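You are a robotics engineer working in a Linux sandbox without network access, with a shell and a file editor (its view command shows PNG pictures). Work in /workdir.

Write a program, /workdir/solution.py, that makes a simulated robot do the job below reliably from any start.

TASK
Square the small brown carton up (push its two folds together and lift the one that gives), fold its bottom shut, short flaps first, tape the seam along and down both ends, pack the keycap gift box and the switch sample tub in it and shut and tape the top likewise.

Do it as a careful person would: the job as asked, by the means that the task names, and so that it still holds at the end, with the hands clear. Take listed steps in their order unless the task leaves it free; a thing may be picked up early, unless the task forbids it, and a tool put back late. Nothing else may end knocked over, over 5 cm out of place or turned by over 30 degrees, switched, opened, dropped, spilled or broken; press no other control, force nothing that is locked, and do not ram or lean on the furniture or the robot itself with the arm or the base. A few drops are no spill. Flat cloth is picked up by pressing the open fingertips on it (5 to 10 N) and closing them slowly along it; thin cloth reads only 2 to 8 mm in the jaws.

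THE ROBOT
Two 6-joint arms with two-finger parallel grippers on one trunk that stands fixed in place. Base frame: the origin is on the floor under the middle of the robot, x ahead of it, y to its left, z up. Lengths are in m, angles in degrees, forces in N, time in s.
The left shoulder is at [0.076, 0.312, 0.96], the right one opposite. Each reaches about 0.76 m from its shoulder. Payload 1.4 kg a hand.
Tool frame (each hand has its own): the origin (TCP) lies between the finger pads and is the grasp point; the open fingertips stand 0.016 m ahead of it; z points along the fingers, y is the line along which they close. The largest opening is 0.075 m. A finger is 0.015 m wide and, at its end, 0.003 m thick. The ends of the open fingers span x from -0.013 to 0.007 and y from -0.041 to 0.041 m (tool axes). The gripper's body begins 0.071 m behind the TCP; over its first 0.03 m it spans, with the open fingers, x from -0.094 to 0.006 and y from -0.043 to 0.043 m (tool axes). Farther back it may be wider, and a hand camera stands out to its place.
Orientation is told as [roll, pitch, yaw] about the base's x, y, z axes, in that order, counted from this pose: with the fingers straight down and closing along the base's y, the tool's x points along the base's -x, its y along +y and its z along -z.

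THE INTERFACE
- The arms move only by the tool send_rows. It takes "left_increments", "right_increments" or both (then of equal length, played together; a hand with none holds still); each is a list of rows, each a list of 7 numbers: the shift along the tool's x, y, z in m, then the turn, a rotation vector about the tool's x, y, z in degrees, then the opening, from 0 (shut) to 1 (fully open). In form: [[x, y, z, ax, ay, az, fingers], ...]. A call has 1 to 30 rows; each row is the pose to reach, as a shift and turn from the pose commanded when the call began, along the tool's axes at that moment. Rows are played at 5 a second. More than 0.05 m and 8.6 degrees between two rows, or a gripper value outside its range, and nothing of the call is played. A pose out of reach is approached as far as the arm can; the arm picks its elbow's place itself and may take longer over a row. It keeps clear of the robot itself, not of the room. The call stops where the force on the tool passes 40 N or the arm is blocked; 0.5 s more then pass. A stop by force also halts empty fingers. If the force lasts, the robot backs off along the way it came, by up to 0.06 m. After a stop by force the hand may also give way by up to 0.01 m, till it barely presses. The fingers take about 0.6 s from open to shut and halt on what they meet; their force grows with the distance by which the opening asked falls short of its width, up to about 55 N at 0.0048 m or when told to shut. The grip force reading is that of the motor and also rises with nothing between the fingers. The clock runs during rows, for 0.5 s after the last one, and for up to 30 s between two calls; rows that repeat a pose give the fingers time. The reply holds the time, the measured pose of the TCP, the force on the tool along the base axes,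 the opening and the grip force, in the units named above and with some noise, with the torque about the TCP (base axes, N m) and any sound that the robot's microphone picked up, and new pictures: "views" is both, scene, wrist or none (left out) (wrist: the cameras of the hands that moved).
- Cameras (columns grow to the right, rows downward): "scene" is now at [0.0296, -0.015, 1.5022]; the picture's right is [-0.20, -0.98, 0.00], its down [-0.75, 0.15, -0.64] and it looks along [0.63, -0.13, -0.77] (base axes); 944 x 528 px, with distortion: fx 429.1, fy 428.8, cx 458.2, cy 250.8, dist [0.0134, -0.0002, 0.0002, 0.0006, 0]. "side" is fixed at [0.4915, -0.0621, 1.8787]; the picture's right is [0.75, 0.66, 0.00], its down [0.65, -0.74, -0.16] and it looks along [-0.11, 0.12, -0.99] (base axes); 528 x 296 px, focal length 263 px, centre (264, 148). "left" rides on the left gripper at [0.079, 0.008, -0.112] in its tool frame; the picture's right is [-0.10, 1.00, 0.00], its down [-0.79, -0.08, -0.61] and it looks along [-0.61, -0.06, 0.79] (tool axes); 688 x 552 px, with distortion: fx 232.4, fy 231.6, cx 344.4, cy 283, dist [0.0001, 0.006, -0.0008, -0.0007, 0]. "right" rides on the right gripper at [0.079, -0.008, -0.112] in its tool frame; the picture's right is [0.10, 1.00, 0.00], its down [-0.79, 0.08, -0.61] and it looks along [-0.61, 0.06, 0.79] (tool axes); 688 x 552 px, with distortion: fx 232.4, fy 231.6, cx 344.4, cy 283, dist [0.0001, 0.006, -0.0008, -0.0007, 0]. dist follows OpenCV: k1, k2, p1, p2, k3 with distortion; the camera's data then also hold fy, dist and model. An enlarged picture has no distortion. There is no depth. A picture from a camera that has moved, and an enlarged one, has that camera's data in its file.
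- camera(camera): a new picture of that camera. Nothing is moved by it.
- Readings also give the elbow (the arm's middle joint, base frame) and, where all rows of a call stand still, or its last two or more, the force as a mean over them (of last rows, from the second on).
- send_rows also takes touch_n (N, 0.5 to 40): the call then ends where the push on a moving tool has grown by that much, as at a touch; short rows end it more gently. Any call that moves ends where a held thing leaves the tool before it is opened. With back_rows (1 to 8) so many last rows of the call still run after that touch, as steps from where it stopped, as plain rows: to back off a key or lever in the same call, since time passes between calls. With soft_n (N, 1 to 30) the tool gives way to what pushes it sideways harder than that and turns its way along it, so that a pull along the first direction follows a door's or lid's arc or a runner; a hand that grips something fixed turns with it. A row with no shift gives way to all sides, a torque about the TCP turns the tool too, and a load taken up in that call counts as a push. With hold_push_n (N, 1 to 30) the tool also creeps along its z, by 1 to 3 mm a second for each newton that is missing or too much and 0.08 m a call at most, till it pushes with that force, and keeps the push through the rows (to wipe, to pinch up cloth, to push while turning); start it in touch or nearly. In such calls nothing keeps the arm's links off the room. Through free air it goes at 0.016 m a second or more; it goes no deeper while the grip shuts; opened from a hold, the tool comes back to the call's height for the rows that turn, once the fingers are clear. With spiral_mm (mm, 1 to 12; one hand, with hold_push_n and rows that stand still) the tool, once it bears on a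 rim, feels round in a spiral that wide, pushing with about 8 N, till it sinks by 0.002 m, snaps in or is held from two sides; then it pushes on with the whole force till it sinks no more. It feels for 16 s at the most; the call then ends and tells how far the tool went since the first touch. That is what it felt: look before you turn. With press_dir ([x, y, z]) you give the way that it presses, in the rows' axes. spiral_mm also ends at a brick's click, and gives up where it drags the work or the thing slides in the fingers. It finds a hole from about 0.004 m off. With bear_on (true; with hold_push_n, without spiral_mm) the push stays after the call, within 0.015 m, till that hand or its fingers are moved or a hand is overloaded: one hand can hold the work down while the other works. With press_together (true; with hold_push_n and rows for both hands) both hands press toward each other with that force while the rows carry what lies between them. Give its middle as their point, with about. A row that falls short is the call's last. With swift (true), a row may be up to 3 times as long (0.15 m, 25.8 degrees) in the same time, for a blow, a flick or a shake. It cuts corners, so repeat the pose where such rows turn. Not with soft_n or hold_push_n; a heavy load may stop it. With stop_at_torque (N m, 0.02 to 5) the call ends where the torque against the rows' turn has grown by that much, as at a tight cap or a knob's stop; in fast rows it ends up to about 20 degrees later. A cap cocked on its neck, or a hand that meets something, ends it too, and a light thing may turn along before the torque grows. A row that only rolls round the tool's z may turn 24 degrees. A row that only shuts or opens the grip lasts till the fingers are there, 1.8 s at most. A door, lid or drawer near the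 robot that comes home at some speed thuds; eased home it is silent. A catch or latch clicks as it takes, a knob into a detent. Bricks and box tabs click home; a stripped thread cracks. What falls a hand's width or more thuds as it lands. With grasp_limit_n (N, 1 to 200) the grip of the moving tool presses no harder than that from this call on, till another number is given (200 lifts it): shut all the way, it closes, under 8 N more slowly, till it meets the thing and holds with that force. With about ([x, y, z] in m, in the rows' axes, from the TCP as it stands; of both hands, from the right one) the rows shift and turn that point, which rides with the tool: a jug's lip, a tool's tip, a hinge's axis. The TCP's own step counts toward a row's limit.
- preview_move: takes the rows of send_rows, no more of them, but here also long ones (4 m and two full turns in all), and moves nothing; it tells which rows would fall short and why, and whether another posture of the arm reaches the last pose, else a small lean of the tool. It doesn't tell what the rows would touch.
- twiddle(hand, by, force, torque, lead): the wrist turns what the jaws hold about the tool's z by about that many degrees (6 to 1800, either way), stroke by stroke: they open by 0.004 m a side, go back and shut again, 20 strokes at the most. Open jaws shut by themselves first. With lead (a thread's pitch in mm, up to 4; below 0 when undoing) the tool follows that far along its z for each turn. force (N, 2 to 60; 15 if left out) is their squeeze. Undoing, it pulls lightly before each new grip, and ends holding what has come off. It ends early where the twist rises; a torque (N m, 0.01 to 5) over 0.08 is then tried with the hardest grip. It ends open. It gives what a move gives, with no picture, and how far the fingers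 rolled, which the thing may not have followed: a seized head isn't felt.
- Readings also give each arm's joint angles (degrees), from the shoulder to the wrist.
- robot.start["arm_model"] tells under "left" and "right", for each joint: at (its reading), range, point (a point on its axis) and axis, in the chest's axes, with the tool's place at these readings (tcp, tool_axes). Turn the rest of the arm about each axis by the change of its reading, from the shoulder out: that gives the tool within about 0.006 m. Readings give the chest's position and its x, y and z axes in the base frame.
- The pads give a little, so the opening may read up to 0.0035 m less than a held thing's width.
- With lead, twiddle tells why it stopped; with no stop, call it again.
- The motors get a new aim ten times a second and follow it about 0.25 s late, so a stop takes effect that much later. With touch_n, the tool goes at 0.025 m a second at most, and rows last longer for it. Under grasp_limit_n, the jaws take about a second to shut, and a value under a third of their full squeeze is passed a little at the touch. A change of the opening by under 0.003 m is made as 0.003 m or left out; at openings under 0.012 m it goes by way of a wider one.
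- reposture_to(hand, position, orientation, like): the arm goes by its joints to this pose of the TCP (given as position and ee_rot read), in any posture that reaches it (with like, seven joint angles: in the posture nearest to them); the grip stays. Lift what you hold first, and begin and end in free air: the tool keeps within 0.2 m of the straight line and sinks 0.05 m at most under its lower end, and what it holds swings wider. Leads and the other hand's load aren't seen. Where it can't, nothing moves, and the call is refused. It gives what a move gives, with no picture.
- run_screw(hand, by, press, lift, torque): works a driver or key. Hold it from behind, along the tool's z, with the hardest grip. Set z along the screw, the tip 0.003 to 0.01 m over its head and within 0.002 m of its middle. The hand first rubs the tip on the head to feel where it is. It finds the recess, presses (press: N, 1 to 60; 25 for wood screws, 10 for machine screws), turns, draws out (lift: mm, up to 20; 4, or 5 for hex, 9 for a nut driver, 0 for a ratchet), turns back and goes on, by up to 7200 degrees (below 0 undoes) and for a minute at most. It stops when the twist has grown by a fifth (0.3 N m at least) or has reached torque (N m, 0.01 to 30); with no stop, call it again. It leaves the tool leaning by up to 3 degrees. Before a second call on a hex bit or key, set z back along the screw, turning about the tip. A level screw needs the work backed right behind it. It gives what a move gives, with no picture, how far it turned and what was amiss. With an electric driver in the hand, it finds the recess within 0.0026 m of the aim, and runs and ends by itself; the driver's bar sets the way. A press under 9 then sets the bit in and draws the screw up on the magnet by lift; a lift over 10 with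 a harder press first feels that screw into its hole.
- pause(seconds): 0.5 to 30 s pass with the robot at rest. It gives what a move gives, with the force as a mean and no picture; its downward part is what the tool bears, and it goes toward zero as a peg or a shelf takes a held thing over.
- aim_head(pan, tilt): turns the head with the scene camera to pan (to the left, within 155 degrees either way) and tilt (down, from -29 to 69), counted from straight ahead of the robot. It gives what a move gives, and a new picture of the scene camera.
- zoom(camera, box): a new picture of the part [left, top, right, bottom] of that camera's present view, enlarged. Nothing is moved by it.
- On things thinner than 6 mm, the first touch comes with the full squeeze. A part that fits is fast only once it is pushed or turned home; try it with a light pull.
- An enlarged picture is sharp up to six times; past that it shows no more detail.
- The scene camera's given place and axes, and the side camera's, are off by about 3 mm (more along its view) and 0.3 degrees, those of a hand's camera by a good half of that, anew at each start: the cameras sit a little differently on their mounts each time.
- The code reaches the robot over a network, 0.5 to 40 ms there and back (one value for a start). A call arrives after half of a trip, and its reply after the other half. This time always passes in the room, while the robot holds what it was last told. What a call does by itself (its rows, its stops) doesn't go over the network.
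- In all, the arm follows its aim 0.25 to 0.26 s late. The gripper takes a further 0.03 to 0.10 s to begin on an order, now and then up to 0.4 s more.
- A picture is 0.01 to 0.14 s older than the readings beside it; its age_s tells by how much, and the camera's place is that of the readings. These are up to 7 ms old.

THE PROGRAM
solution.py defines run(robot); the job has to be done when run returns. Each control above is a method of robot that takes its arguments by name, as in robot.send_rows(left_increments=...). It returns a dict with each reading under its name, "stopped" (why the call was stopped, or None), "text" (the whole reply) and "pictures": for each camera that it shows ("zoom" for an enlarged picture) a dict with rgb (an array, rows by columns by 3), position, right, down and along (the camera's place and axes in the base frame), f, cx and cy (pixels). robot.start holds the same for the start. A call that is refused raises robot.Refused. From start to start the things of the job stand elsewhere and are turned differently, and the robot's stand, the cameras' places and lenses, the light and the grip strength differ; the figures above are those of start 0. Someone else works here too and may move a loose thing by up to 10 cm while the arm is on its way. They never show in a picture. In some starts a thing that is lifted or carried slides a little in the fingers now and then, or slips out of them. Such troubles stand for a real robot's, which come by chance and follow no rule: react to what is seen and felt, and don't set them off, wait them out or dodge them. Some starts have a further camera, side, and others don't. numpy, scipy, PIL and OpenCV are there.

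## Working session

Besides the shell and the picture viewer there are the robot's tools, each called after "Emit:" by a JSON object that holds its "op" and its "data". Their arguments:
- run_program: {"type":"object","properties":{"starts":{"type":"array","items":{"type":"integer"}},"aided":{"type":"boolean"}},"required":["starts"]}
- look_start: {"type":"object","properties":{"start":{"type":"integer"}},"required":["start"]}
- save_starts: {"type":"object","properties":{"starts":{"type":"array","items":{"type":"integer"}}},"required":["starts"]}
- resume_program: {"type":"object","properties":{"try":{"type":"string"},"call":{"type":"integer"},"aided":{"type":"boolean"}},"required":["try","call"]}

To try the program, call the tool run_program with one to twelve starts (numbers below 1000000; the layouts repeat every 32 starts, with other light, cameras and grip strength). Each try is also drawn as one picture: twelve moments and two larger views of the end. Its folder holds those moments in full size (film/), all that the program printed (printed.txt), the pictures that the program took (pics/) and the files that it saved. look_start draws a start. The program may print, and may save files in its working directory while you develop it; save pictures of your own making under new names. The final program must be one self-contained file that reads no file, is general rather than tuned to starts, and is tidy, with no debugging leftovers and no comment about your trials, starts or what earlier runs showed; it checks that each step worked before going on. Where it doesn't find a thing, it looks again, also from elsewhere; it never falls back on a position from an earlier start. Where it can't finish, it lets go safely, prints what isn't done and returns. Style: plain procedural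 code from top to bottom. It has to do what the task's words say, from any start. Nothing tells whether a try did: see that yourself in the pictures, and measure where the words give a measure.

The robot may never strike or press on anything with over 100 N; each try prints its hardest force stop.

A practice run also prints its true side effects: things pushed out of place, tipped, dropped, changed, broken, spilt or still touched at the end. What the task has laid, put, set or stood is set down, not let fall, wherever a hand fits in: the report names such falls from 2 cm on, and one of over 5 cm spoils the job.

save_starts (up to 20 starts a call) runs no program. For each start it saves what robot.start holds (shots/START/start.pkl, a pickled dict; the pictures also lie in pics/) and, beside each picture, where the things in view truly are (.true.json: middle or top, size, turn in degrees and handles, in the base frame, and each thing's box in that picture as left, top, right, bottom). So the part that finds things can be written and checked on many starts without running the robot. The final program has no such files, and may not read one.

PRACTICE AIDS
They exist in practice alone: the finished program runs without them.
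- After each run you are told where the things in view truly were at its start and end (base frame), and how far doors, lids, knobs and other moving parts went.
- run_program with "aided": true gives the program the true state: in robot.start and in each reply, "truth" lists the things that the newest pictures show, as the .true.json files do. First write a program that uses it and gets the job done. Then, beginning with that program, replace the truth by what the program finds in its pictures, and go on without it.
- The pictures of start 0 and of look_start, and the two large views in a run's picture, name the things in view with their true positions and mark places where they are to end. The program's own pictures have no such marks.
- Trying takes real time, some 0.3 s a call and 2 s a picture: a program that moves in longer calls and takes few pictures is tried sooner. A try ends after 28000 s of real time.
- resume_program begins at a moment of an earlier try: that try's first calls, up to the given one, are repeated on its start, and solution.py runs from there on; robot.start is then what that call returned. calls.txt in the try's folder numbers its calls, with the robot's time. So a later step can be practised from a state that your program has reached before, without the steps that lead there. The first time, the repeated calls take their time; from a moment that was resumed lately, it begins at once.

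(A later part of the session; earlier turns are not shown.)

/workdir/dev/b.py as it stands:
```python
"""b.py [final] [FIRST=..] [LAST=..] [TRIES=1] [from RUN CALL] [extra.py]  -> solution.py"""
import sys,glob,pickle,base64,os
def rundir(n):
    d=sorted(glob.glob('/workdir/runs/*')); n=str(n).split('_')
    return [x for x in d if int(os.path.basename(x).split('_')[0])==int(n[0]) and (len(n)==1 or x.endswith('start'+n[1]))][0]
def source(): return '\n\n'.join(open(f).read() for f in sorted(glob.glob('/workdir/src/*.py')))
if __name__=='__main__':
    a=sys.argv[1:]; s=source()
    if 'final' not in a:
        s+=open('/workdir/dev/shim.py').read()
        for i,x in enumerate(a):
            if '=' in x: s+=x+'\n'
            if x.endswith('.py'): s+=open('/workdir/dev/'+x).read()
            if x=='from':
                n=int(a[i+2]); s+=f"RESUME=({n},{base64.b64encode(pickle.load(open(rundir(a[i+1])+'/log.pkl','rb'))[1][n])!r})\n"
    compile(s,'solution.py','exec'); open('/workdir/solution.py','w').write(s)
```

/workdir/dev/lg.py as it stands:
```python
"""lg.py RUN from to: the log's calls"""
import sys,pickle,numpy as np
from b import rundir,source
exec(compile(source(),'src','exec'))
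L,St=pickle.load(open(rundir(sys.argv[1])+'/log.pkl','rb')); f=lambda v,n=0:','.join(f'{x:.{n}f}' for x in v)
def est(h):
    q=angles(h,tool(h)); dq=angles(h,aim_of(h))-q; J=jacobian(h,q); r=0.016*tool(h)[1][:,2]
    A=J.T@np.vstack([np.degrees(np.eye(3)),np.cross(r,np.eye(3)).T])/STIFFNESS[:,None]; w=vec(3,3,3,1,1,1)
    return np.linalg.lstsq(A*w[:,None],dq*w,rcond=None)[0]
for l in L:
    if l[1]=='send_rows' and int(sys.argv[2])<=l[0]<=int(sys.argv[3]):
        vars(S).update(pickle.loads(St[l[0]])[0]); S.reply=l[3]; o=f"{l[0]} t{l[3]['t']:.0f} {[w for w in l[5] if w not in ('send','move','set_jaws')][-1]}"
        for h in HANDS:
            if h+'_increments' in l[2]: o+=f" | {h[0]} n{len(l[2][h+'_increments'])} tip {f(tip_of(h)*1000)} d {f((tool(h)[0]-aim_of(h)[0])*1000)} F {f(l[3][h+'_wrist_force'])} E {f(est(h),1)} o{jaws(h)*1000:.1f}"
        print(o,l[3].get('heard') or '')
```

Emit:
{"op": "run_program", "data": {"starts": [79,88,57,58,59,60,62,63], "aided": true}}

```text
start 79: the program ran to its end; ended at 545 s after 278 calls; force stops 0; side effects: none; picture: runs/093_start79/film.png
truly, at the start (base frame, m): small brown carton middle [0.528, -0.202, 0.742], turned -98.0 degrees; keycap gift box middle [0.555, 0.028, 0.758], turned 103.0 degrees; small brown carton inside top [0.484, -0.196, 0.818], turned -98.0 degrees; switch sample tub middle [0.497, 0.143, 0.761], turned -79.0 degrees; small brown carton front bottom flap middle [0.44, -0.19, 0.742], turned to 0.0 degrees (shut 90.0, open 0.0); small brown carton left bottom flap middle [0.449, -0.156, 0.748], turned to 0.0 degrees (shut 90.0, open 0.0); small brown carton back bottom flap middle [0.42, -0.338, 0.751], turned to 0.0 degrees (shut 90.0, open 0.0); small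 brown carton left wall middle [0.533, -0.167, 0.748], turned to 2.0 degrees (shut 90.0, open 0.0); small brown carton back wall middle [0.508, -0.35, 0.751], turned to 178.0 degrees (shut 90.0, open 0.0); small brown carton left top flap middle [0.617, -0.179, 0.748], turned to 0.0 degrees (shut 90.0, open 0.0); small brown carton front top flap middle [0.616, -0.214, 0.742], turned to 0.0 degrees (shut 90.0, open 0.0); small brown carton back top flap middle [0.596, -0.363, 0.751], turned to 0.0 degrees (shut 90.0, open 0.0); folded green t-shirt middle [0.536, 0.414, 0.77], turned -89.0 degrees; folded green t-shirt middle [0.533, 0.405, 0.75], turned -91.0 degrees
truly, at the end (base frame, m): small brown carton middle [0.392, -0.331, 0.866], turned -19.0 degrees; keycap gift box middle [0.437, 0.255, 0.758], turned 180.0 degrees; small brown carton inside top [0.416, -0.258, 0.911], turned -19.0 degrees; switch sample tub middle [0.566, 0.254, 0.761], turned -19.0 degrees; small brown carton front bottom flap middle [0.4, -0.306, 0.945], turned to 44.1 degrees (shut 90.0, open 0.0); small brown carton left bottom flap middle [0.349, -0.237, 0.912], turned to 91.8 degrees (shut 90.0, open 0.0); small brown carton left wall middle [0.313, -0.223, 0.866], turned to 87.4 degrees (shut 90.0, open 0.0); small brown carton right bottom flap middle [0.49, -0.281, 0.912], turned to 91.1 degrees (shut 90.0, open 0.0); small brown carton front top flap middle [0.393, -0.329, 0.778], turned to 3.2 degrees (shut 90.0, open 0.0); small brown carton back bottom flap middle [0.443, -0.198, 0.953], turned to 18.1 degrees (shut 90.0, open 0.0); small brown carton right wall middle [0.525, -0.295, 0.866], turned to 87.4 degrees (shut 90.0, open 0.0); small brown carton left top flap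 middle [0.313, -0.223, 0.782], turned to 0.0 degrees (shut 90.0, open 0.0); small brown carton back wall middle [0.447, -0.187, 0.866], turned to 92.6 degrees (shut 90.0, open 0.0); teal tape gun middle [0.484, -0.552, 0.769], turned 29.0 degrees; folded green t-shirt middle [0.536, 0.414, 0.77], turned -89.0 degrees; folded green t-shirt middle [0.533, 0.405, 0.75], turned -91.0 degrees
truly, parts that move: small brown carton front bottom flap turns from 90 (shut) to 0 (open) degrees: 0 at the start, -3.7 to 90.3 on the way, 44.1 at the end; small brown carton left bottom flap turns from 90 (shut) to 0 (open) degrees: 0 at the start, 0 to 152.2 on the way, 91.8 at the end; small brown carton back bottom flap turns from 90 (shut) to 0 (open) degrees: 0 at the start, -8.9 to 37.7 on the way, 18.1 at the end; small brown carton left wall turns from 90 (shut) to 0 (open) degrees: 2 at the start, 2 to 135 on the way, 87.4 at the end; small brown carton back wall turns from 90 (shut) to 0 (open) degrees: 178 at the start, 45 to 178 on the way, 92.6 at the end; small brown carton left top flap turns from 90 (shut) to 0 (open) degrees: 0 at the start, 0 to 0 on the way, 0 at the end; small brown carton front top flap turns from 90 (shut) to 0 (open) degrees: 0 at the start, 0 to 13.1 on the way, 3.2 at the end; small brown carton back top flap turns from 90 (shut) to 0 (open) degrees: 0 at the start, -6.1 to 0.8 on the way, -0.9 at the end
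(7:226) While shutting and taping the bottom: a long flap did not fold.
(7:243) While shutting and taping the bottom: a long flap did not fold.
(7:260) While shutting and taping the bottom: a long flap did not fold.
(7:277) While shutting and taping the bottom: a long flap did not fold.
(7:278) GAVE UP

start 88: the program ran to its end; ended at 1057 s after 525 calls; force stops 0; side effects: none; picture: runs/093_start88/film.png
truly, at the start (base frame, m): small brown carton middle [0.495, -0.178, 0.742], turned -72.0 degrees; keycap gift box middle [0.602, 0.1, 0.758], turned 96.0 degrees; small brown carton inside top [0.453, -0.192, 0.818], turned -72.0 degrees; switch sample tub middle [0.494, 0.098, 0.761], turned 42.0 degrees; small brown carton front bottom flap middle [0.411, -0.206, 0.742], turned to 0.0 degrees (shut 90.0, open 0.0); small brown carton left bottom flap middle [0.403, -0.171, 0.748], turned to 0.0 degrees (shut 90.0, open 0.0); small brown carton back bottom flap middle [0.457, -0.348, 0.751], turned to 0.0 degrees (shut 90.0, open 0.0); small brown carton left wall middle [0.484, -0.145, 0.748], turned to 2.0 degrees (shut 90.0, open 0.0); small brown carton back wall middle [0.542, -0.321, 0.751], turned to 178.0 degrees (shut 90.0, open 0.0); folded green t-shirt middle [0.536, 0.415, 0.77], turned -89.0 degrees; folded green t-shirt middle [0.533, 0.405, 0.75], turned -91.0 degrees; small brown carton left top flap middle [0.565, -0.118, 0.748], turned to 0.0 degrees (shut 90.0, open 0.0); small brown carton front top flap middle [0.579, -0.151, 0.742], turned to 0.0 degrees (shut 90.0, open 0.0); small brown carton back top flap middle [0.626, -0.293, 0.751], turned to 0.0 degrees (shut 90.0, open 0.0)
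truly, at the end (base frame, m): small brown carton middle [0.528, -0.051, 0.792], turned -37.0 degrees; keycap gift box middle [0.507, -0.076, 0.765], turned 145.0 degrees; small brown carton inside top [0.482, -0.112, 0.748], turned -37.0 degrees; switch sample tub middle [0.467, -0.132, 0.765], turned -26.0 degrees; folded green t-shirt middle [0.536, 0.415, 0.77], turned -89.0 degrees; folded green t-shirt middle [0.533, 0.405, 0.75], turned -91.0 degrees; small brown carton back wall middle [0.44, -0.177, 0.792], turned to 92.6 degrees (shut 90.0, open 0.0); small brown carton back top flap middle [0.463, -0.147, 0.843], turned to 90.3 degrees (shut 90.0, open 0.0); small brown carton right top flap middle [0.542, -0.16, 0.838], turned to 91.3 degrees (shut 90.0, open 0.0); small brown carton left top flap middle [0.426, -0.068, 0.837], turned to 93.8 degrees (shut 90.0, open 0.0); small brown carton back bottom flap middle [0.463, -0.147, 0.742], turned to 90.0 degrees (shut 90.0, open 0.0); small brown carton right wall middle [0.573, -0.182, 0.792], turned to 87.4 degrees (shut 90.0, open 0.0); small brown carton front top flap middle [0.505, -0.081, 0.843], turned to 90.4 degrees (shut 90.0, open 0.0); small brown carton left wall middle [0.395, -0.046, 0.792], turned to 87.4 degrees (shut 90.0, open 0.0)
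truly, parts that move: small brown carton front bottom flap turns from 90 (shut) to 0 (open) degrees: 0 at the start, -1.9 to 90.4 on the way, 90 at the end; small brown carton left bottom flap turns from 90 (shut) to 0 (open) degrees: 0 at the start, -0.1 to 153.1 on the way, 89.7 at the end; small brown carton back bottom flap turns from 90 (shut) to 0 (open) degrees: 0 at the start, -9.8 to 90.4 on the way, 90 at the end; small brown carton left wall turns from 90 (shut) to 0 (open) degrees: 2 at the start, 2 to 135 on the way, 87.4 at the end; small brown carton back wall turns from 90 (shut) to 0 (open) degrees: 178 at the start, 45 to 178 on the way, 92.6 at the end; small brown carton left top flap turns from 90 (shut) to 0 (open) degrees: 0 at the start, 0 to 155.5 on the way, 93.8 at the end; small brown carton front top flap turns from 90 (shut) to 0 (open) degrees: 0 at the start, -8.2 to 90.4 on the way, 90.4 at the end; small brown carton back top flap turns from 90 (shut) to 0 (open) degrees: 0 at the start, -3.9 to 90.4 on the way, 90.3 at the end
(7:251) ! slip [-0.  0. -5.] [-1. -1. -4.]
(7:266) ! slip [ 0.  0. -5.] [-1. -1. -4.]
(10:369) ! inside [34.   2.9] T [35.  1.]
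(12:405) ! in carton gift box [ 45.   2. -27.] y3 n405 tub [-24.  -1. -27.] y12 n405 Kbf=90 fbf=90 lbf=90 rbf=90 ltf=94 rtf=92 Kw=93 lw=87 rw=87
(14:465) ! slip [ 2.  0. -5.] [ 1. -1. -5.]
(14:480) ! slip [ 3.  0. -5.] [ 1. -1. -5.]
(16:525) == END [525] t1057

start 57: the program ran to its end; ended at 1031 s after 523 calls; force stops 0; side effects: none; picture: runs/093_start57/film.png
truly, at the start (base frame, m): small brown carton middle [0.406, -0.117, 0.742], turned -84.0 degrees; keycap gift box middle [0.427, 0.109, 0.758], turned -72.0 degrees; small brown carton inside top [0.362, -0.122, 0.818], turned -84.0 degrees; switch sample tub middle [0.334, 0.075, 0.761], turned -85.0 degrees; small brown carton left bottom flap middle [0.318, -0.092, 0.748], turned to 0.0 degrees (shut 90.0, open 0.0); small brown carton left wall middle [0.402, -0.082, 0.748], turned to 2.0 degrees (shut 90.0, open 0.0); small brown carton front bottom flap middle [0.318, -0.127, 0.742], turned to 0.0 degrees (shut 90.0, open 0.0); small brown carton back bottom flap middle [0.334, -0.276, 0.751], turned to 0.0 degrees (shut 90.0, open 0.0); small brown carton left top flap middle [0.487, -0.073, 0.748], turned to 0.0 degrees (shut 90.0, open 0.0); small brown carton back wall middle [0.422, -0.266, 0.751], turned to 178.0 degrees (shut 90.0, open 0.0); small brown carton front top flap middle [0.495, -0.108, 0.742], turned to 0.0 degrees (shut 90.0, open 0.0); small brown carton back top flap middle [0.511, -0.257, 0.751], turned to 0.0 degrees (shut 90.0, open 0.0); folded green t-shirt middle [0.386, 0.464, 0.77], turned -89.0 degrees; folded green t-shirt middle [0.383, 0.455, 0.75], turned -91.0 degrees; mould leaflet middle [0.671, 0.31, 0.873], turned 90.0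 degrees; macro pad leaflet middle [0.671, -0.25, 0.873], turned 90.0 degrees
truly, at the end (base frame, m): small brown carton middle [0.48, -0.105, 0.792], turned -51.0 degrees; keycap gift box middle [0.456, -0.127, 0.765], turned -50.0 degrees; small brown carton inside top [0.42, -0.153, 0.748], turned -51.0 degrees; switch sample tub middle [0.403, -0.173, 0.765], turned -135.0 degrees; folded green t-shirt middle [0.386, 0.464, 0.77], turned -89.0 degrees; folded green t-shirt middle [0.383, 0.455, 0.75], turned -91.0 degrees; small brown carton back top flap middle [0.394, -0.182, 0.843], turned to 90.3 degrees (shut 90.0, open 0.0); small brown carton back wall middle [0.365, -0.206, 0.792], turned to 92.5 degrees (shut 90.0, open 0.0); small brown carton right top flap middle [0.468, -0.214, 0.837], turned to 92.5 degrees (shut 90.0, open 0.0); teal tape gun middle [0.453, -0.562, 0.769], turned 7.0 degrees; small brown carton right wall middle [0.493, -0.242, 0.792], turned to 87.5 degrees (shut 90.0, open 0.0); small brown carton front top flap middle [0.45, -0.129, 0.843], turned to 90.4 degrees (shut 90.0, open 0.0); small brown carton left top flap middle [0.377, -0.097, 0.837], turned to 92.7 degrees (shut 90.0, open 0.0); small brown carton back bottom flap middle [0.394, -0.182, 0.742], turned to 90.0 degrees (shut 90.0, open 0.0); small brown carton left wall middle [0.352, -0.069, 0.792], turned to 87.5 degrees (shut 90.0, open 0.0); small brown carton front bottom flap middle [0.45, -0.129, 0.742], turned to 90.0 degrees (shut 90.0, open 0.0)
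truly, parts that move: small brown carton left bottom flap turns from 90 (shut) to 0 (open) degrees: 0 at the start, -1.7 to 153.7 on the way, 89.7 at the end; small brown carton left wall turns from 90 (shut) to 0 (open) degrees: 2 at the start, 2 to 135 on the way, 87.5 at the end; small brown carton front bottom flap turns from 90 (shut) to 0 (open) degrees: 0 at the start, -2.8 to 90.4 on the way, 90 at the end; small brown carton back bottom flap turns from 90 (shut) to 0 (open) degrees: 0 at the start, -12.1 to 90.4 on the way, 90 at the end; small brown carton left top flap turns from 90 (shut) to 0 (open) degrees: 0 at the start, 0 to 153.6 on the way, 92.7 at the end; small brown carton back wall turns from 90 (shut) to 0 (open) degrees: 178 at the start, 45 to 178 on the way, 92.5 at the end; small brown carton front top flap turns from 90 (shut) to 0 (open) degrees: 0 at the start, -8.5 to 90.4 on the way, 90.4 at the end; small brown carton back top flap turns from 90 (shut) to 0 (open) degrees: 0 at the start, -3.8 to 90.4 on the way, 90.3 at the end
(7:250) ! slip [ 3.  0. -0.] [ 2.  0. -2.]
(7:265) ! slip [3. 0. 1.] [ 2.  0. -2.]
(10:368) ! inside [34.1  0.9] T [34. -3.]
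(12:404) ! in carton gift box [ 44.  -2. -27.] y2 n404 tub [-25.  -5. -27.] y-84 n404 Kbf=90 fbf=90 lbf=90 rbf=90 ltf=93 rtf=93 Kw=92 lw=88 rw=88
(14:463) ! slip [ 3.  0. -0.] [ 2.  0. -2.]
(14:478) ! slip [ 2.  0. -0.] [ 2.  0. -2.]
(16:523) == END [523] t1031

start 58: the program ran to its end; ended at 1007 s after 516 calls; force stops 0; side effects: none; picture: runs/093_start58/film.png
truly, at the start (base frame, m): small brown carton middle [0.483, -0.162, 0.742], turned -85.0 degrees; keycap gift box middle [0.346, 0.038, 0.758], turned -98.0 degrees; small brown carton inside top [0.439, -0.166, 0.818], turned -85.0 degrees; switch sample tub middle [0.455, 0.142, 0.761], turned 70.0 degrees; small brown carton left bottom flap middle [0.396, -0.134, 0.748], turned to 0.0 degrees (shut 90.0, open 0.0); small brown carton front bottom flap middle [0.395, -0.17, 0.742], turned to 0.0 degrees (shut 90.0, open 0.0); folded green t-shirt middle [0.436, 0.414, 0.77], turned -89.0 degrees; folded green t-shirt middle [0.433, 0.405, 0.75], turned -91.0 degrees; small brown carton back bottom flap middle [0.408, -0.319, 0.751], turned to 0.0 degrees (shut 90.0, open 0.0); small brown carton left wall middle [0.48, -0.127, 0.748], turned to 2.0 degrees (shut 90.0, open 0.0); small brown carton back wall middle [0.496, -0.311, 0.751], turned to 178.0 degrees (shut 90.0, open 0.0); small brown carton left top flap middle [0.565, -0.12, 0.748], turned to 0.0 degrees (shut 90.0, open 0.0); small brown carton front top flap middle [0.572, -0.154, 0.742], turned to 0.0 degrees (shut 90.0, open 0.0); small brown carton back top flap middle [0.585, -0.304, 0.751], turned to 0.0 degrees (shut 90.0, open 0.0); macro pad leaflet middle [0.721, -0.3, 0.873], turned 90.0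 degrees; green t-shirt middle [0.504, 0.75, 0.742], its own corners (two of the hem, then the upper outer ends) [[0.322, 0.615, 0.742], [0.322, 0.884, 0.745], [0.592, 0.959, 0.743], [0.592, 0.541, 0.743]], the middle of its top edge [0.665, 0.75, 0.742], 100% lying open
truly, at the end (base frame, m): keycap gift box middle [0.474, -0.092, 0.765], turned -42.0 degrees; small brown carton inside top [0.442, -0.126, 0.748], turned -44.0 degrees; switch sample tub middle [0.426, -0.146, 0.765], turned 25.0 degrees; folded green t-shirt middle [0.436, 0.414, 0.77], turned -89.0 degrees; folded green t-shirt middle [0.433, 0.405, 0.75], turned -91.0 degrees; small brown carton back top flap middle [0.42, -0.158, 0.843], turned to 90.3 degrees (shut 90.0, open 0.0); small brown carton back wall middle [0.393, -0.186, 0.792], turned to 92.6 degrees (shut 90.0, open 0.0); small brown carton right top flap middle [0.496, -0.181, 0.838], turned to 92.3 degrees (shut 90.0, open 0.0); small brown carton right wall middle [0.525, -0.206, 0.792], turned to 87.4 degrees (shut 90.0, open 0.0); teal tape gun middle [0.501, -0.602, 0.769], turned -1.0 degrees; small brown carton left top flap middle [0.392, -0.076, 0.837], turned to 93.6 degrees (shut 90.0, open 0.0); small brown carton back bottom flap middle [0.42, -0.158, 0.742], turned to 90.0 degrees (shut 90.0, open 0.0); small brown carton front top flap middle [0.469, -0.098, 0.843], turned to 90.4 degrees (shut 90.0, open 0.0); small brown carton left wall middle [0.364, -0.05, 0.792], turned to 87.4 degrees (shut 90.0, open 0.0); small brown carton left bottom flap middle [0.392, -0.076, 0.745], turned to 89.7 degrees (shut 90.0, open 0.0)
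truly, parts that move: small brown carton left bottom flap turns from 90 (shut) to 0 (open) degrees: 0 at the start, 0 to 154.7 on the way, 89.7 at the end; small brown carton front bottom flap turns from 90 (shut) to 0 (open) degrees: 0 at the start, -0.9 to 90.4 on the way, 90 at the end; small brown carton back bottom flap turns from 90 (shut) to 0 (open) degrees: 0 at the start, -12.1 to 90.4 on the way, 90 at the end; small brown carton left wall turns from 90 (shut) to 0 (open) degrees: 2 at the start, 2 to 135 on the way, 87.4 at the end; small brown carton back wall turns from 90 (shut) to 0 (open) degrees: 178 at the start, 45 to 178 on the way, 92.6 at the end; small brown carton left top flap turns from 90 (shut) to 0 (open) degrees: 0 at the start, 0 to 154.9 on the way, 93.6 at the end; small brown carton front top flap turns from 90 (shut) to 0 (open) degrees: 0 at the start, -8.6 to 90.4 on the way, 90.4 at the end; small brown carton back top flap turns from 90 (shut) to 0 (open) degrees: 0 at the start, -4.5 to 90.4 on the way, 90.3 at the end
(7:239) ! slip [ 0.  0. -5.] [-0. -0. -6.]
(7:254) ! slip [ 0.  0. -5.] [-0. -0. -6.]
(10:358) ! inside [36.4  3.5] T [36. -0.]
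(12:395) ! in carton gift box [ 47.   1. -27.] y2 n395 tub [-25.  -2. -27.] y69 n395 Kbf=90 fbf=90 lbf=90 rbf=90 ltf=94 rtf=92 Kw=93 lw=87 rw=87
(14:455) ! slip [ -0.   0. -18.] [-1. -1. -5.]
(14:470) ! slip [ -0.   0. -18.] [-1. -1. -5.]
(16:516) == END [516] t1007

start 59: the program ran to its end; ended at 1011 s after 512 calls; force stops 0; side effects: none; picture: runs/093_start59/film.png
truly, at the start (base frame, m): small brown carton middle [0.384, -0.023, 0.742], turned -84.0 degrees; keycap gift box middle [0.385, 0.183, 0.758], turned 59.0 degrees; small brown carton inside top [0.34, -0.027, 0.818], turned -84.0 degrees; switch sample tub middle [0.547, 0.151, 0.761], turned -153.0 degrees; small brown carton back bottom flap middle [0.312, -0.181, 0.751], turned to 0.0 degrees (shut 90.0, open 0.0); small brown carton back wall middle [0.4, -0.172, 0.751], turned to 178.0 degrees (shut 90.0, open 0.0); small brown carton front bottom flap middle [0.296, -0.032, 0.742], turned to 0.0 degrees (shut 90.0, open 0.0); small brown carton left bottom flap middle [0.296, 0.003, 0.748], turned to 0.0 degrees (shut 90.0, open 0.0); small brown carton left wall middle [0.38, 0.012, 0.748], turned to 2.0 degrees (shut 90.0, open 0.0); small brown carton back top flap middle [0.488, -0.162, 0.751], turned to 0.0 degrees (shut 90.0, open 0.0); small brown carton front top flap middle [0.472, -0.013, 0.742], turned to 0.0 degrees (shut 90.0, open 0.0); small brown carton left top flap middle [0.465, 0.021, 0.748], turned to 0.0 degrees (shut 90.0, open 0.0); folded green t-shirt middle [0.436, 0.564, 0.77], turned -89.0 degrees; folded green t-shirt middle [0.433, 0.555, 0.75], turned -91.0 degrees; teal tape gun middle [0.492, -0.451, 0.769], turned -2.0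 degrees; macro pad leaflet middle [0.721, -0.15, 0.873], turned 90.0 degrees
truly, at the end (base frame, m): small brown carton middle [0.498, -0.083, 0.792], turned -46.0 degrees; keycap gift box middle [0.475, -0.106, 0.765], turned -43.0 degrees; small brown carton inside top [0.443, -0.136, 0.748], turned -46.0 degrees; switch sample tub middle [0.431, -0.159, 0.765], turned 72.0 degrees; folded green t-shirt middle [0.436, 0.564, 0.77], turned -89.0 degrees; teal tape gun middle [0.486, -0.449, 0.769], turned -3.0 degrees; small brown carton back top flap middle [0.42, -0.168, 0.843], turned to 90.3 degrees (shut 90.0, open 0.0); folded green t-shirt middle [0.433, 0.555, 0.75], turned -91.0 degrees; small brown carton back wall middle [0.392, -0.194, 0.792], turned to 92.6 degrees (shut 90.0, open 0.0); small brown carton right top flap middle [0.495, -0.193, 0.837], turned to 92.5 degrees (shut 90.0, open 0.0); small brown carton right wall middle [0.523, -0.219, 0.792], turned to 87.4 degrees (shut 90.0, open 0.0); small brown carton left top flap middle [0.395, -0.084, 0.838], turned to 91.5 degrees (shut 90.0, open 0.0); small brown carton back bottom flap middle [0.42, -0.168, 0.742], turned to 90.0 degrees (shut 90.0, open 0.0); small brown carton front top flap middle [0.471, -0.109, 0.843], turned to 90.3 degrees (shut 90.0, open 0.0); small brown carton left wall middle [0.367, -0.058, 0.792], turned to 87.4 degrees (shut 90.0, open 0.0); small brown carton left bottom flap middle [0.395, -0.084, 0.745], turned to 89.7 degrees (shut 90.0, open 0.0)
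truly, parts that move: small brown carton back bottom flap turns from 90 (shut) to 0 (open) degrees: 0 at the start, -23.7 to 90.4 on the way, 90 at the end; small brown carton back wall turns from 90 (shut) to 0 (open) degrees: 178 at the start, 45 to 178 on the way, 92.6 at the end; small brown carton front bottom flap turns from 90 (shut) to 0 (open) degrees: 0 at the start, -2.1 to 90.4 on the way, 90 at the end; small brown carton left bottom flap turns from 90 (shut) to 0 (open) degrees: 0 at the start, -0.7 to 152 on the way, 89.7 at the end; small brown carton left wall turns from 90 (shut) to 0 (open) degrees: 2 at the start, 2 to 135 on the way, 87.4 at the end; small brown carton back top flap turns from 90 (shut) to 0 (open) degrees: 0 at the start, -3.7 to 90.4 on the way, 90.3 at the end; small brown carton front top flap turns from 90 (shut) to 0 (open) degrees: 0 at the start, -7.6 to 90.4 on the way, 90.3 at the end; small brown carton left top flap turns from 90 (shut) to 0 (open) degrees: 0 at the start, 0 to 151.5 on the way, 91.5 at the end
(7:239) ! slip [ 0.  0. -3.] [-1. -0. -3.]
(7:254) ! slip [ 1.  0. -2.] [-1. -0. -3.]
(10:357) ! inside [36.1  3.6] T [37. -2.]
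(12:393) ! in carton gift box [ 44.   0. -27.] y4 n393 tub [-25.  -8. -27.] y-62 n393 Kbf=90 fbf=90 lbf=90 rbf=90 ltf=92 rtf=93 Kw=93 lw=87 rw=87
(14:452) ! slip [ 1.  0. -4.] [ 0. -0. -5.]
(14:467) ! slip [ 1.  0. -4.] [ 0. -0. -5.]
(16:512) == END [512] t1011

start 60: the program ran to its end; ended at 1045 s after 531 calls; force stops 0; side effects: none; picture: runs/093_start60/film.png
truly, at the start (base frame, m): small brown carton middle [0.501, -0.103, 0.742], turned -68.0 degrees; keycap gift box middle [0.573, 0.173, 0.758], turned 3.0 degrees; small brown carton inside top [0.459, -0.12, 0.818], turned -68.0 degrees; switch sample tub middle [0.502, 0.091, 0.761], turned 15.0 degrees; small brown carton left bottom flap middle [0.409, -0.102, 0.748], turned to 0.0 degrees (shut 90.0, open 0.0); small brown carton front bottom flap middle [0.418, -0.136, 0.742], turned to 0.0 degrees (shut 90.0, open 0.0); small brown carton left wall middle [0.488, -0.071, 0.748], turned to 2.0 degrees (shut 90.0, open 0.0); small brown carton back bottom flap middle [0.473, -0.275, 0.751], turned to 0.0 degrees (shut 90.0, open 0.0); folded green t-shirt middle [0.536, 0.514, 0.77], turned -89.0 degrees; folded green t-shirt middle [0.533, 0.505, 0.75], turned -91.0 degrees; small brown carton back wall middle [0.556, -0.243, 0.751], turned to 178.0 degrees (shut 90.0, open 0.0); small brown carton left top flap middle [0.567, -0.039, 0.748], turned to 0.0 degrees (shut 90.0, open 0.0); small brown carton front top flap middle [0.583, -0.071, 0.742], turned to 0.0 degrees (shut 90.0, open 0.0); small brown carton back top flap middle [0.638, -0.21, 0.751], turned to 0.0 degrees (shut 90.0, open 0.0); teal tape gun middle [0.568, -0.491, 0.769], turned 10.0 degrees
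truly, at the end (base frame, m): small brown carton middle [0.533, -0.05, 0.792], turned -39.0 degrees; keycap gift box middle [0.513, -0.074, 0.765], turned -35.0 degrees; small brown carton inside top [0.485, -0.11, 0.748], turned -39.0 degrees; switch sample tub middle [0.467, -0.126, 0.765], turned -38.0 degrees; folded green t-shirt middle [0.536, 0.514, 0.77], turned -89.0 degrees; small brown carton back wall middle [0.442, -0.173, 0.792], turned to 92.6 degrees (shut 90.0, open 0.0); folded green t-shirt middle [0.533, 0.505, 0.75], turned -91.0 degrees; small brown carton back top flap middle [0.466, -0.144, 0.843], turned to 90.3 degrees (shut 90.0, open 0.0); teal tape gun middle [0.558, -0.489, 0.769], turned 9.0 degrees; small brown carton right top flap middle [0.544, -0.16, 0.839], turned to 90.5 degrees (shut 90.0, open 0.0); small brown carton left top flap middle [0.431, -0.064, 0.838], turned to 92.1 degrees (shut 90.0, open 0.0); small brown carton back bottom flap middle [0.466, -0.144, 0.742], turned to 90.0 degrees (shut 90.0, open 0.0); small brown carton right wall middle [0.574, -0.182, 0.792], turned to 87.4 degrees (shut 90.0, open 0.0); small brown carton front top flap middle [0.509, -0.08, 0.843], turned to 90.4 degrees (shut 90.0, open 0.0)
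truly, parts that move: small brown carton left bottom flap turns from 90 (shut) to 0 (open) degrees: 0 at the start, 0 to 153.9 on the way, 89.7 at the end; small brown carton front bottom flap turns from 90 (shut) to 0 (open) degrees: 0 at the start, -0.9 to 90.4 on the way, 90 at the end; small brown carton left wall turns from 90 (shut) to 0 (open) degrees: 2 at the start, 2 to 135 on the way, 87.4 at the end; small brown carton back bottom flap turns from 90 (shut) to 0 (open) degrees: 0 at the start, -9.7 to 90.3 on the way, 90 at the end; small brown carton back wall turns from 90 (shut) to 0 (open) degrees: 178 at the start, 45 to 178 on the way, 92.6 at the end; small brown carton left top flap turns from 90 (shut) to 0 (open) degrees: 0 at the start, 0 to 154 on the way, 92.1 at the end; small brown carton front top flap turns from 90 (shut) to 0 (open) degrees: 0 at the start, -8.5 to 90.4 on the way, 90.4 at the end; small brown carton back top flap turns from 90 (shut) to 0 (open) degrees: 0 at the start, -6 to 90.3 on the way, 90.3 at the end
(2:94) While squaring the carton up: the right hand cannot reach.
(7:248) ! slip [ 0.  0. -3.] [-0. -0. -4.]
(7:263) ! slip [-0.  0. -3.] [-0. -0. -4.]
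(10:368) ! inside [36.   1.9] T [36. -0.]
(12:410) ! in carton gift box [ 45.   0. -27.] y4 n410 tub [-23.   2. -27.] y2 n410 Kbf=90 fbf=90 lbf=90 rbf=90 ltf=92 rtf=89 Kw=93 lw=87 rw=87
(14:470) ! slip [-1.  0. -5.] [-1. -1. -4.]
(14:485) ! slip [-1.  0. -5.] [-1. -1. -4.]
(16:531) == END [531] t1045

start 62: the program ran to its end; ended at 1083 s after 542 calls; force stops 0; side effects: none; picture: runs/093_start62/film.png
truly, at the start (base frame, m): small brown carton middle [0.353, -0.05, 0.742], turned -72.0 degrees; keycap gift box middle [0.328, 0.211, 0.758], turned 102.0 degrees; small brown carton inside top [0.311, -0.064, 0.818], turned -72.0 degrees; switch sample tub middle [0.52, 0.062, 0.761], turned 52.0 degrees; small brown carton front bottom flap middle [0.269, -0.078, 0.742], turned to 0.0 degrees (shut 90.0, open 0.0); small brown carton back bottom flap middle [0.316, -0.22, 0.751], turned to 0.0 degrees (shut 90.0, open 0.0); small brown carton left bottom flap middle [0.261, -0.043, 0.748], turned to 0.0 degrees (shut 90.0, open 0.0); small brown carton back wall middle [0.4, -0.193, 0.751], turned to 178.0 degrees (shut 90.0, open 0.0); small brown carton left wall middle [0.342, -0.017, 0.748], turned to 2.0 degrees (shut 90.0, open 0.0); small brown carton front top flap middle [0.437, -0.022, 0.742], turned to 0.0 degrees (shut 90.0, open 0.0); small brown carton back top flap middle [0.484, -0.165, 0.751], turned to 0.0 degrees (shut 90.0, open 0.0); small brown carton left top flap middle [0.423, 0.01, 0.748], turned to 0.0 degrees (shut 90.0, open 0.0); macro pad leaflet middle [0.671, -0.15, 0.873], turned 90.0 degrees
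truly, at the end (base frame, m): small brown carton middle [0.479, -0.107, 0.792], turned -52.0 degrees; keycap gift box middle [0.455, -0.13, 0.765], turned 128.0 degrees; small brown carton inside top [0.419, -0.155, 0.748], turned -52.0 degrees; switch sample tub middle [0.404, -0.177, 0.765], turned 136.0 degrees; folded green t-shirt middle [0.386, 0.564, 0.77], turned -89.0 degrees; small brown carton back top flap middle [0.392, -0.184, 0.843], turned to 90.3 degrees (shut 90.0, open 0.0); small brown carton back wall middle [0.362, -0.207, 0.792], turned to 92.5 degrees (shut 90.0, open 0.0); folded green t-shirt middle [0.383, 0.555, 0.75], turned -91.0 degrees; small brown carton right top flap middle [0.465, -0.216, 0.838], turned to 91.1 degrees (shut 90.0, open 0.0); teal tape gun middle [0.487, -0.478, 0.769], turned 12.0 degrees; small brown carton right wall middle [0.49, -0.245, 0.792], turned to 87.5 degrees (shut 90.0, open 0.0); small brown carton front top flap middle [0.449, -0.131, 0.843], turned to 90.4 degrees (shut 90.0, open 0.0); small brown carton back bottom flap middle [0.392, -0.184, 0.742], turned to 90.0 degrees (shut 90.0, open 0.0); small brown carton left top flap middle [0.376, -0.098, 0.837], turned to 92.8 degrees (shut 90.0, open 0.0); small brown carton left wall middle [0.351, -0.07, 0.792], turned to 87.5 degrees (shut 90.0, open 0.0); small brown carton left bottom flap middle [0.376, -0.098, 0.745], turned to 89.7 degrees (shut 90.0, open 0.0)
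truly, parts that move: small brown carton front bottom flap turns from 90 (shut) to 0 (open) degrees: 0 at the start, -2.3 to 90.4 on the way, 90 at the end; small brown carton back bottom flap turns from 90 (shut) to 0 (open) degrees: 0 at the start, -13.4 to 90.4 on the way, 90 at the end; small brown carton left bottom flap turns from 90 (shut) to 0 (open) degrees: 0 at the start, -0.4 to 155.5 on the way, 89.7 at the end; small brown carton back wall turns from 90 (shut) to 0 (open) degrees: 178 at the start, 45 to 178 on the way, 92.5 at the end; small brown carton left wall turns from 90 (shut) to 0 (open) degrees: 2 at the start, 2 to 135 on the way, 87.5 at the end; small brown carton front top flap turns from 90 (shut) to 0 (open) degrees: 0 at the start, -8.2 to 90.4 on the way, 90.4 at the end; small brown carton back top flap turns from 90 (shut) to 0 (open) degrees: 0 at the start, -3.6 to 90.3 on the way, 90.3 at the end; small brown carton left top flap turns from 90 (shut) to 0 (open) degrees: 0 at the start, 0 to 153.8 on the way, 92.8 at the end
(7:256) ! slip [-1.  0. -6.] [-2.  1. -4.]
(7:271) ! slip [-1.  0. -5.] [-2.  1. -4.]
(10:375) ! inside [36.1  4.8] T [37. -1.]
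(10:384) ! inside [32.9  0.8] T [32. -3.]
(12:420) ! in carton gift box [ 44.  -3. -27.] y0 n420 tub [-25.  -9. -27.] y9 n420 Kbf=90 fbf=90 lbf=90 rbf=90 ltf=93 rtf=91 Kw=93 lw=87 rw=87
(14:480) ! slip [-0.  0. -6.] [-1.  1. -5.]
(14:495) ! slip [-1.  0. -6.] [-1.  1. -5.]
(16:542) == END [542] t1083

start 63: the program ran to its end; ended at 1096 s after 544 calls; force stops 0; side effects: none; picture: runs/093_start63/film.png
truly, at the start (base frame, m): small brown carton middle [0.486, -0.192, 0.742], turned -90.0 degrees; keycap gift box middle [0.556, 0.095, 0.758], turned 47.0 degrees; small brown carton inside top [0.442, -0.192, 0.818], turned -90.0 degrees; switch sample tub middle [0.489, -0.021, 0.761], turned 127.0 degrees; small brown carton front bottom flap middle [0.398, -0.192, 0.742], turned to 0.0 degrees (shut 90.0, open 0.0); small brown carton left bottom flap middle [0.402, -0.157, 0.748], turned to 0.0 degrees (shut 90.0, open 0.0); small brown carton back bottom flap middle [0.397, -0.342, 0.751], turned to 0.0 degrees (shut 90.0, open 0.0); small brown carton left wall middle [0.487, -0.157, 0.748], turned to 2.0 degrees (shut 90.0, open 0.0); folded green t-shirt middle [0.536, 0.414, 0.77], turned -89.0 degrees; small brown carton back wall middle [0.486, -0.342, 0.751], turned to 178.0 degrees (shut 90.0, open 0.0); folded green t-shirt middle [0.533, 0.405, 0.75], turned -91.0 degrees; small brown carton left top flap middle [0.571, -0.158, 0.748], turned to 0.0 degrees (shut 90.0, open 0.0); small brown carton front top flap middle [0.575, -0.193, 0.742], turned to 0.0 degrees (shut 90.0, open 0.0); small brown carton back top flap middle [0.575, -0.343, 0.751], turned to 0.0 degrees (shut 90.0, open 0.0)
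truly, at the end (base frame, m): small brown carton middle [0.529, -0.051, 0.792], turned -39.0 degrees; keycap gift box middle [0.509, -0.076, 0.765], turned 145.0 degrees; small brown carton inside top [0.481, -0.111, 0.748], turned -39.0 degrees; switch sample tub middle [0.469, -0.134, 0.765], turned 27.0 degrees
truly, parts that move: small brown carton front bottom flap turns from 90 (shut) to 0 (open) degrees: 0 at the start, -3.3 to 90.4 on the way, 90 at the end; small brown carton left bottom flap turns from 90 (shut) to 0 (open) degrees: 0 at the start, -1.3 to 152.7 on the way, 89.7 at the end; small brown carton back bottom flap turns from 90 (shut) to 0 (open) degrees: 0 at the start, -9.5 to 90.4 on the way, 90 at the end; small brown carton left wall turns from 90 (shut) to 0 (open) degrees: 2 at the start, 2 to 135 on the way, 87.5 at the end; small brown carton back wall turns from 90 (shut) to 0 (open) degrees: 178 at the start, 45 to 178 on the way, 92.5 at the end; small brown carton left top flap turns from 90 (shut) to 0 (open) degrees: 0 at the start, -1.4 to 152.4 on the way, 91.9 at the end; small brown carton front top flap turns from 90 (shut) to 0 (open) degrees: 0 at the start, -7.8 to 90.4 on the way, 90.4 at the end; small brown carton back top flap turns from 90 (shut) to 0 (open) degrees: 0 at the start, -4.3 to 90.4 on the way, 90.3 at the end
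(7:256) ! slip [ 2.  0. -1.] [ 1.  1. -1.]
(7:271) ! slip [ 2.  0. -0.] [ 1.  1. -1.]
(10:375) ! inside [36.9 -0.7] T [37. -2.]
(12:420) ! in carton gift box [ 46.   0. -27.] y3 n420 tub [-26.  -5. -27.] y65 n420 Kbf=90 fbf=90 lbf=90 rbf=90 ltf=92 rtf=92 Kw=92 lw=88 rw=88
(14:480) ! slip [ 3.  0. -0.] [ 1.  0. -1.]
(14:495) ! slip [ 2.  0. -0.] [ 1.  0. -1.]
(16:544) == END [544] t1096
```

```bash
cd /workdir; cd dev; python3 lg.py 93_79 185 245 | cut -c1-260
```

```text
185 t378 travel | r n1 tip 532,-609,807 d -1,0,1 F -6,5,0 E 0.4,0.0,-0.7 o45.2 
187 t381 grip_gun | r n4 tip 531,-609,753 d -2,0,1 F -2,3,1 E 0.6,0.0,-1.5 o45.2 
188 t382 shut_on | r n1 tip 532,-611,753 d -0,-2,1 F -3,2,-0 E 0.4,0.5,-0.8 o21.9 
189 t385 steer_gun | r n12 tip 430,-594,754 d 2,-2,2 F 4,-4,1 E 0.1,0.2,-1.3 o21.9 
190 t386 release | r n1 tip 429,-592,753 d 1,0,1 F 1,-0,-1 E 0.1,0.1,-0.6 o44.8 
191 t387 leave_gun | r n3 tip 397,-608,813 d -2,0,-1 F 1,-1,-1 E 0.2,-0.0,0.6 o44.8 
192 t389 travel | r n8 tip 305,-421,1005 d 1,-1,1 F 1,-1,2 E -0.0,-0.2,-1.4 o44.8 
196 t397 travel | l n25 tip 390,-137,1001 d 0,1,0 F -4,6,-2 E -0.1,0.1,-0.0 o44.8 
198 t402 break_crease | l n5 tip 429,-165,944 d 0,0,-0 F -6,6,-1 E -0.1,0.1,0.1 o10.8 
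199 t403 shut_on | l n1 tip 428,-164,942 d -1,1,-1 F -2,3,0 E -0.3,0.3,0.4 o2.9 
200 t407 break_crease | l n14 tip 437,-154,943 d 0,2,1 F -3,3,-3 E 0.0,-0.7,-1.0 o2.9 
201 t409 break_crease | l n6 tip 407,-103,1007 d 1,-1,-0 F 5,-6,2 E -0.6,0.5,0.4 o33.8 
202 t413 travel | l n19 tip 304,421,1004 d 0,0,-0 F -2,1,-1 E -0.1,-0.1,0.3 o33.8 
204 t418 travel | l n16 tip 484,-19,1004 d 0,0,0 F -6,5,-2 E 0.2,-0.1,-0.1 o45.2 
206 t423 break_crease | l n5 tip 521,-42,941 d 0,0,-2 F 7,-5,1 E -0.6,0.2,0.9 o11.2 
207 t424 shut_on | l n1 tip 521,-43,943 d 0,0,0 F -4,2,-0 E 0.2,0.0,-0.1 o2.9 
208 t428 break_crease | l n14 tip 516,-48,942 d 1,1,0 F 5,-6,2 E -0.2,-0.1,-0.2 o2.9 
209 t430 break_crease | l n6 tip 461,-36,1009 d 2,1,-2 F -1,2,-2 E -1.1,0.3,1.5 o33.8 
210 t434 travel | l n18 tip 305,422,1004 d 2,1,-0 F 1,1,1 E -0.2,-0.3,0.3 o33.8 
212 t438 travel | l n15 tip 517,-15,1023 d -1,2,0 F 2,-1,0 E 0.4,-0.9,-0.9 o0.0 
213 t440 travel | r n8 tip 431,-177,1024 d 2,0,0 F -4,-0,-2 E -0.1,0.0,0.2 o0.0 
215 t443 fold_pair | l n4 tip 510,-26,970 d -0,1,-1 F 7,-4,2 E 0.2,-0.2,-0.1 o0.0 | r n4 tip 437,-167,973 d 1,0,1 F -2,-1,-0 E 0.2,0.4,-0.9 o0.0 
216 t444 push_through | l n2 tip 495,-42,965 d 6,4,1 F -2,5,-0 E -1.3,-0.7,-0.6 o0.0 | r n2 tip 452,-150,968 d -5,-3,-1 F -2,-2,1 E 1.0,1.3,-1.1 o0.0 
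217 t444 push_through | l n2 tip 490,-47,961 d 13,5,4 F 5,1,4 E -2.2,-2.4,-2.3 o0.0 | r n2 tip 457,-145,964 d -9,-4,-1 F -1,-2,4 E 1.7,2.0,-2.1 o0.0 
218 t445 push_through | l n2 tip 489,-47,954 d 15,6,5 F 4,3,4 E -2.4,-2.6,-2.6 o0.0 | r n2 tip 460,-141,959 d -6,-1,3 F -5,-2,4 E 1.6,1.6,-3.8 o0.0 
219 t446 push_through | l n2 tip 485,-53,949 d 16,6,9 F -2,7,5 E -2.0,-3.3,-4.5 o0.0 | r n2 tip 462,-139,951 d -4,0,4 F -3,-3,6 E 1.1,1.3,-4.3 o0.0 
220 t447 push_through | l n2 tip 484,-55,941 d 18,7,10 F -1,8,8 E -2.3,-3.9,-5.0 o0.0 | r n2 tip 461,-138,939 d -4,-1,3 F -6,-2,2 E 1.1,1.2,-3.4 o0.0 
221 t448 push_through | l n2 tip 486,-57,935 d 23,9,12 F -0,9,9 E -2.5,-5.0,-6.4 o0.0 | r n2 tip 462,-137,928 d -5,-4,1 F -1,-3,4 E 0.9,1.8,-2.9 o0.0 
222 t449 push_through | l n3 tip 482,-59,918 d 19,6,7 F -1,7,5 E -2.9,-2.9,-3.3 o0.0 | r n3 tip 460,-137,914 d -5,-3,1 F -4,-3,1 E 0.8,1.4,-2.1 o0.0 
223 t452 fold_pair | l n12 tip 517,-18,997 d 0,1,-1 F -0,1,-2 E -0.2,-0.0,0.4 o0.0 | r n12 tip 430,-175,996 d -0,-0,-1 F 2,-0,-1 E -0.2,-0.4,1.4 o0.0 
224 t456 travel | l n15 tip 305,421,1004 d 2,-0,-0 F 3,0,2 E -0.4,0.2,0.4 o0.0 
225 t458 travel | r n8 tip 303,-421,1004 d -1,0,-0 F 2,-2,2 E -0.1,-0.0,0.9 o0.0 
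230 t468 travel | l n16 tip 486,-56,1023 d 2,0,-0 F 6,-4,3 E -0.3,-0.0,0.2 o0.0 
231 t470 travel | r n7 tip 417,-207,1024 d 1,-0,-0 F -4,-0,-2 E -0.1,0.0,0.3 o0.0 
233 t472 fold_pair | l n4 tip 480,-62,970 d 0,1,-0 F 7,-5,3 E -0.2,0.2,0.1 o0.0 | r n4 tip 420,-200,972 d -0,-0,1 F 1,-0,2 E 0.1,0.5,-1.1 o0.0 
234 t473 push_through | l n2 tip 463,-81,964 d 3,2,1 F 4,-2,2 E -0.2,-0.7,-0.7 o0.0 | r n2 tip 439,-180,967 d -0,-0,1 F 0,-0,1 E 0.1,0.3,-0.7 o0.0 
235 t474 push_through | l n2 tip 455,-83,954 d 5,2,1 F -6,5,-2 E -0.9,-0.6,-0.3 o0.0 | r n2 tip 442,-179,961 d -2,-1,0 F -1,-1,-1 E 0.7,0.9,-1.3 o0.0 
236 t475 push_through | l n2 tip 455,-82,946 d 5,2,1 F -7,8,-1 E -0.8,-0.9,-0.7 o0.0 | r n2 tip 444,-176,953 d -1,-0,1 F -3,-1,0 E 0.4,0.4,-1.7 o0.0 
237 t476 push_through | l n2 tip 452,-83,938 d 6,4,2 F -4,6,-1 E -0.3,-1.9,-1.7 o0.0 | r n2 tip 444,-175,944 d -1,-1,1 F -2,-1,2 E 0.4,0.7,-1.9 o0.0 
238 t476 push_through | l n2 tip 450,-85,929 d 7,6,2 F -2,6,-0 E -1.0,-2.1,-2.0 o0.0 | r n2 tip 444,-174,934 d -1,-2,1 F -1,-2,4 E 0.4,1.3,-2.5 o0.0 
239 t478 push_through | l n4 tip 447,-86,910 d 4,6,0 F -4,6,-2 E -0.9,-1.4,-0.7 o0.0 | r n4 tip 445,-171,917 d 2,-0,2 F -2,-2,3 E -0.0,0.9,-2.6 o0.0 
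240 t481 fold_pair | l n12 tip 489,-49,998 d 1,2,0 F 4,-4,1 E -0.1,-0.3,-0.4 o0.0 | r n12 tip 414,-212,996 d 1,-0,-2 F 1,0,-1 E -0.1,-0.6,1.8 o0.0 
241 t484 travel | l n16 tip 305,421,1005 d 2,0,0 F 1,1,1 E -0.2,0.1,-0.6 o0.0 
242 t486 travel | r n7 tip 304,-421,1005 d 0,0,0 F 3,-3,3 E -0.1,-0.2,-0.4 o0.0 
```

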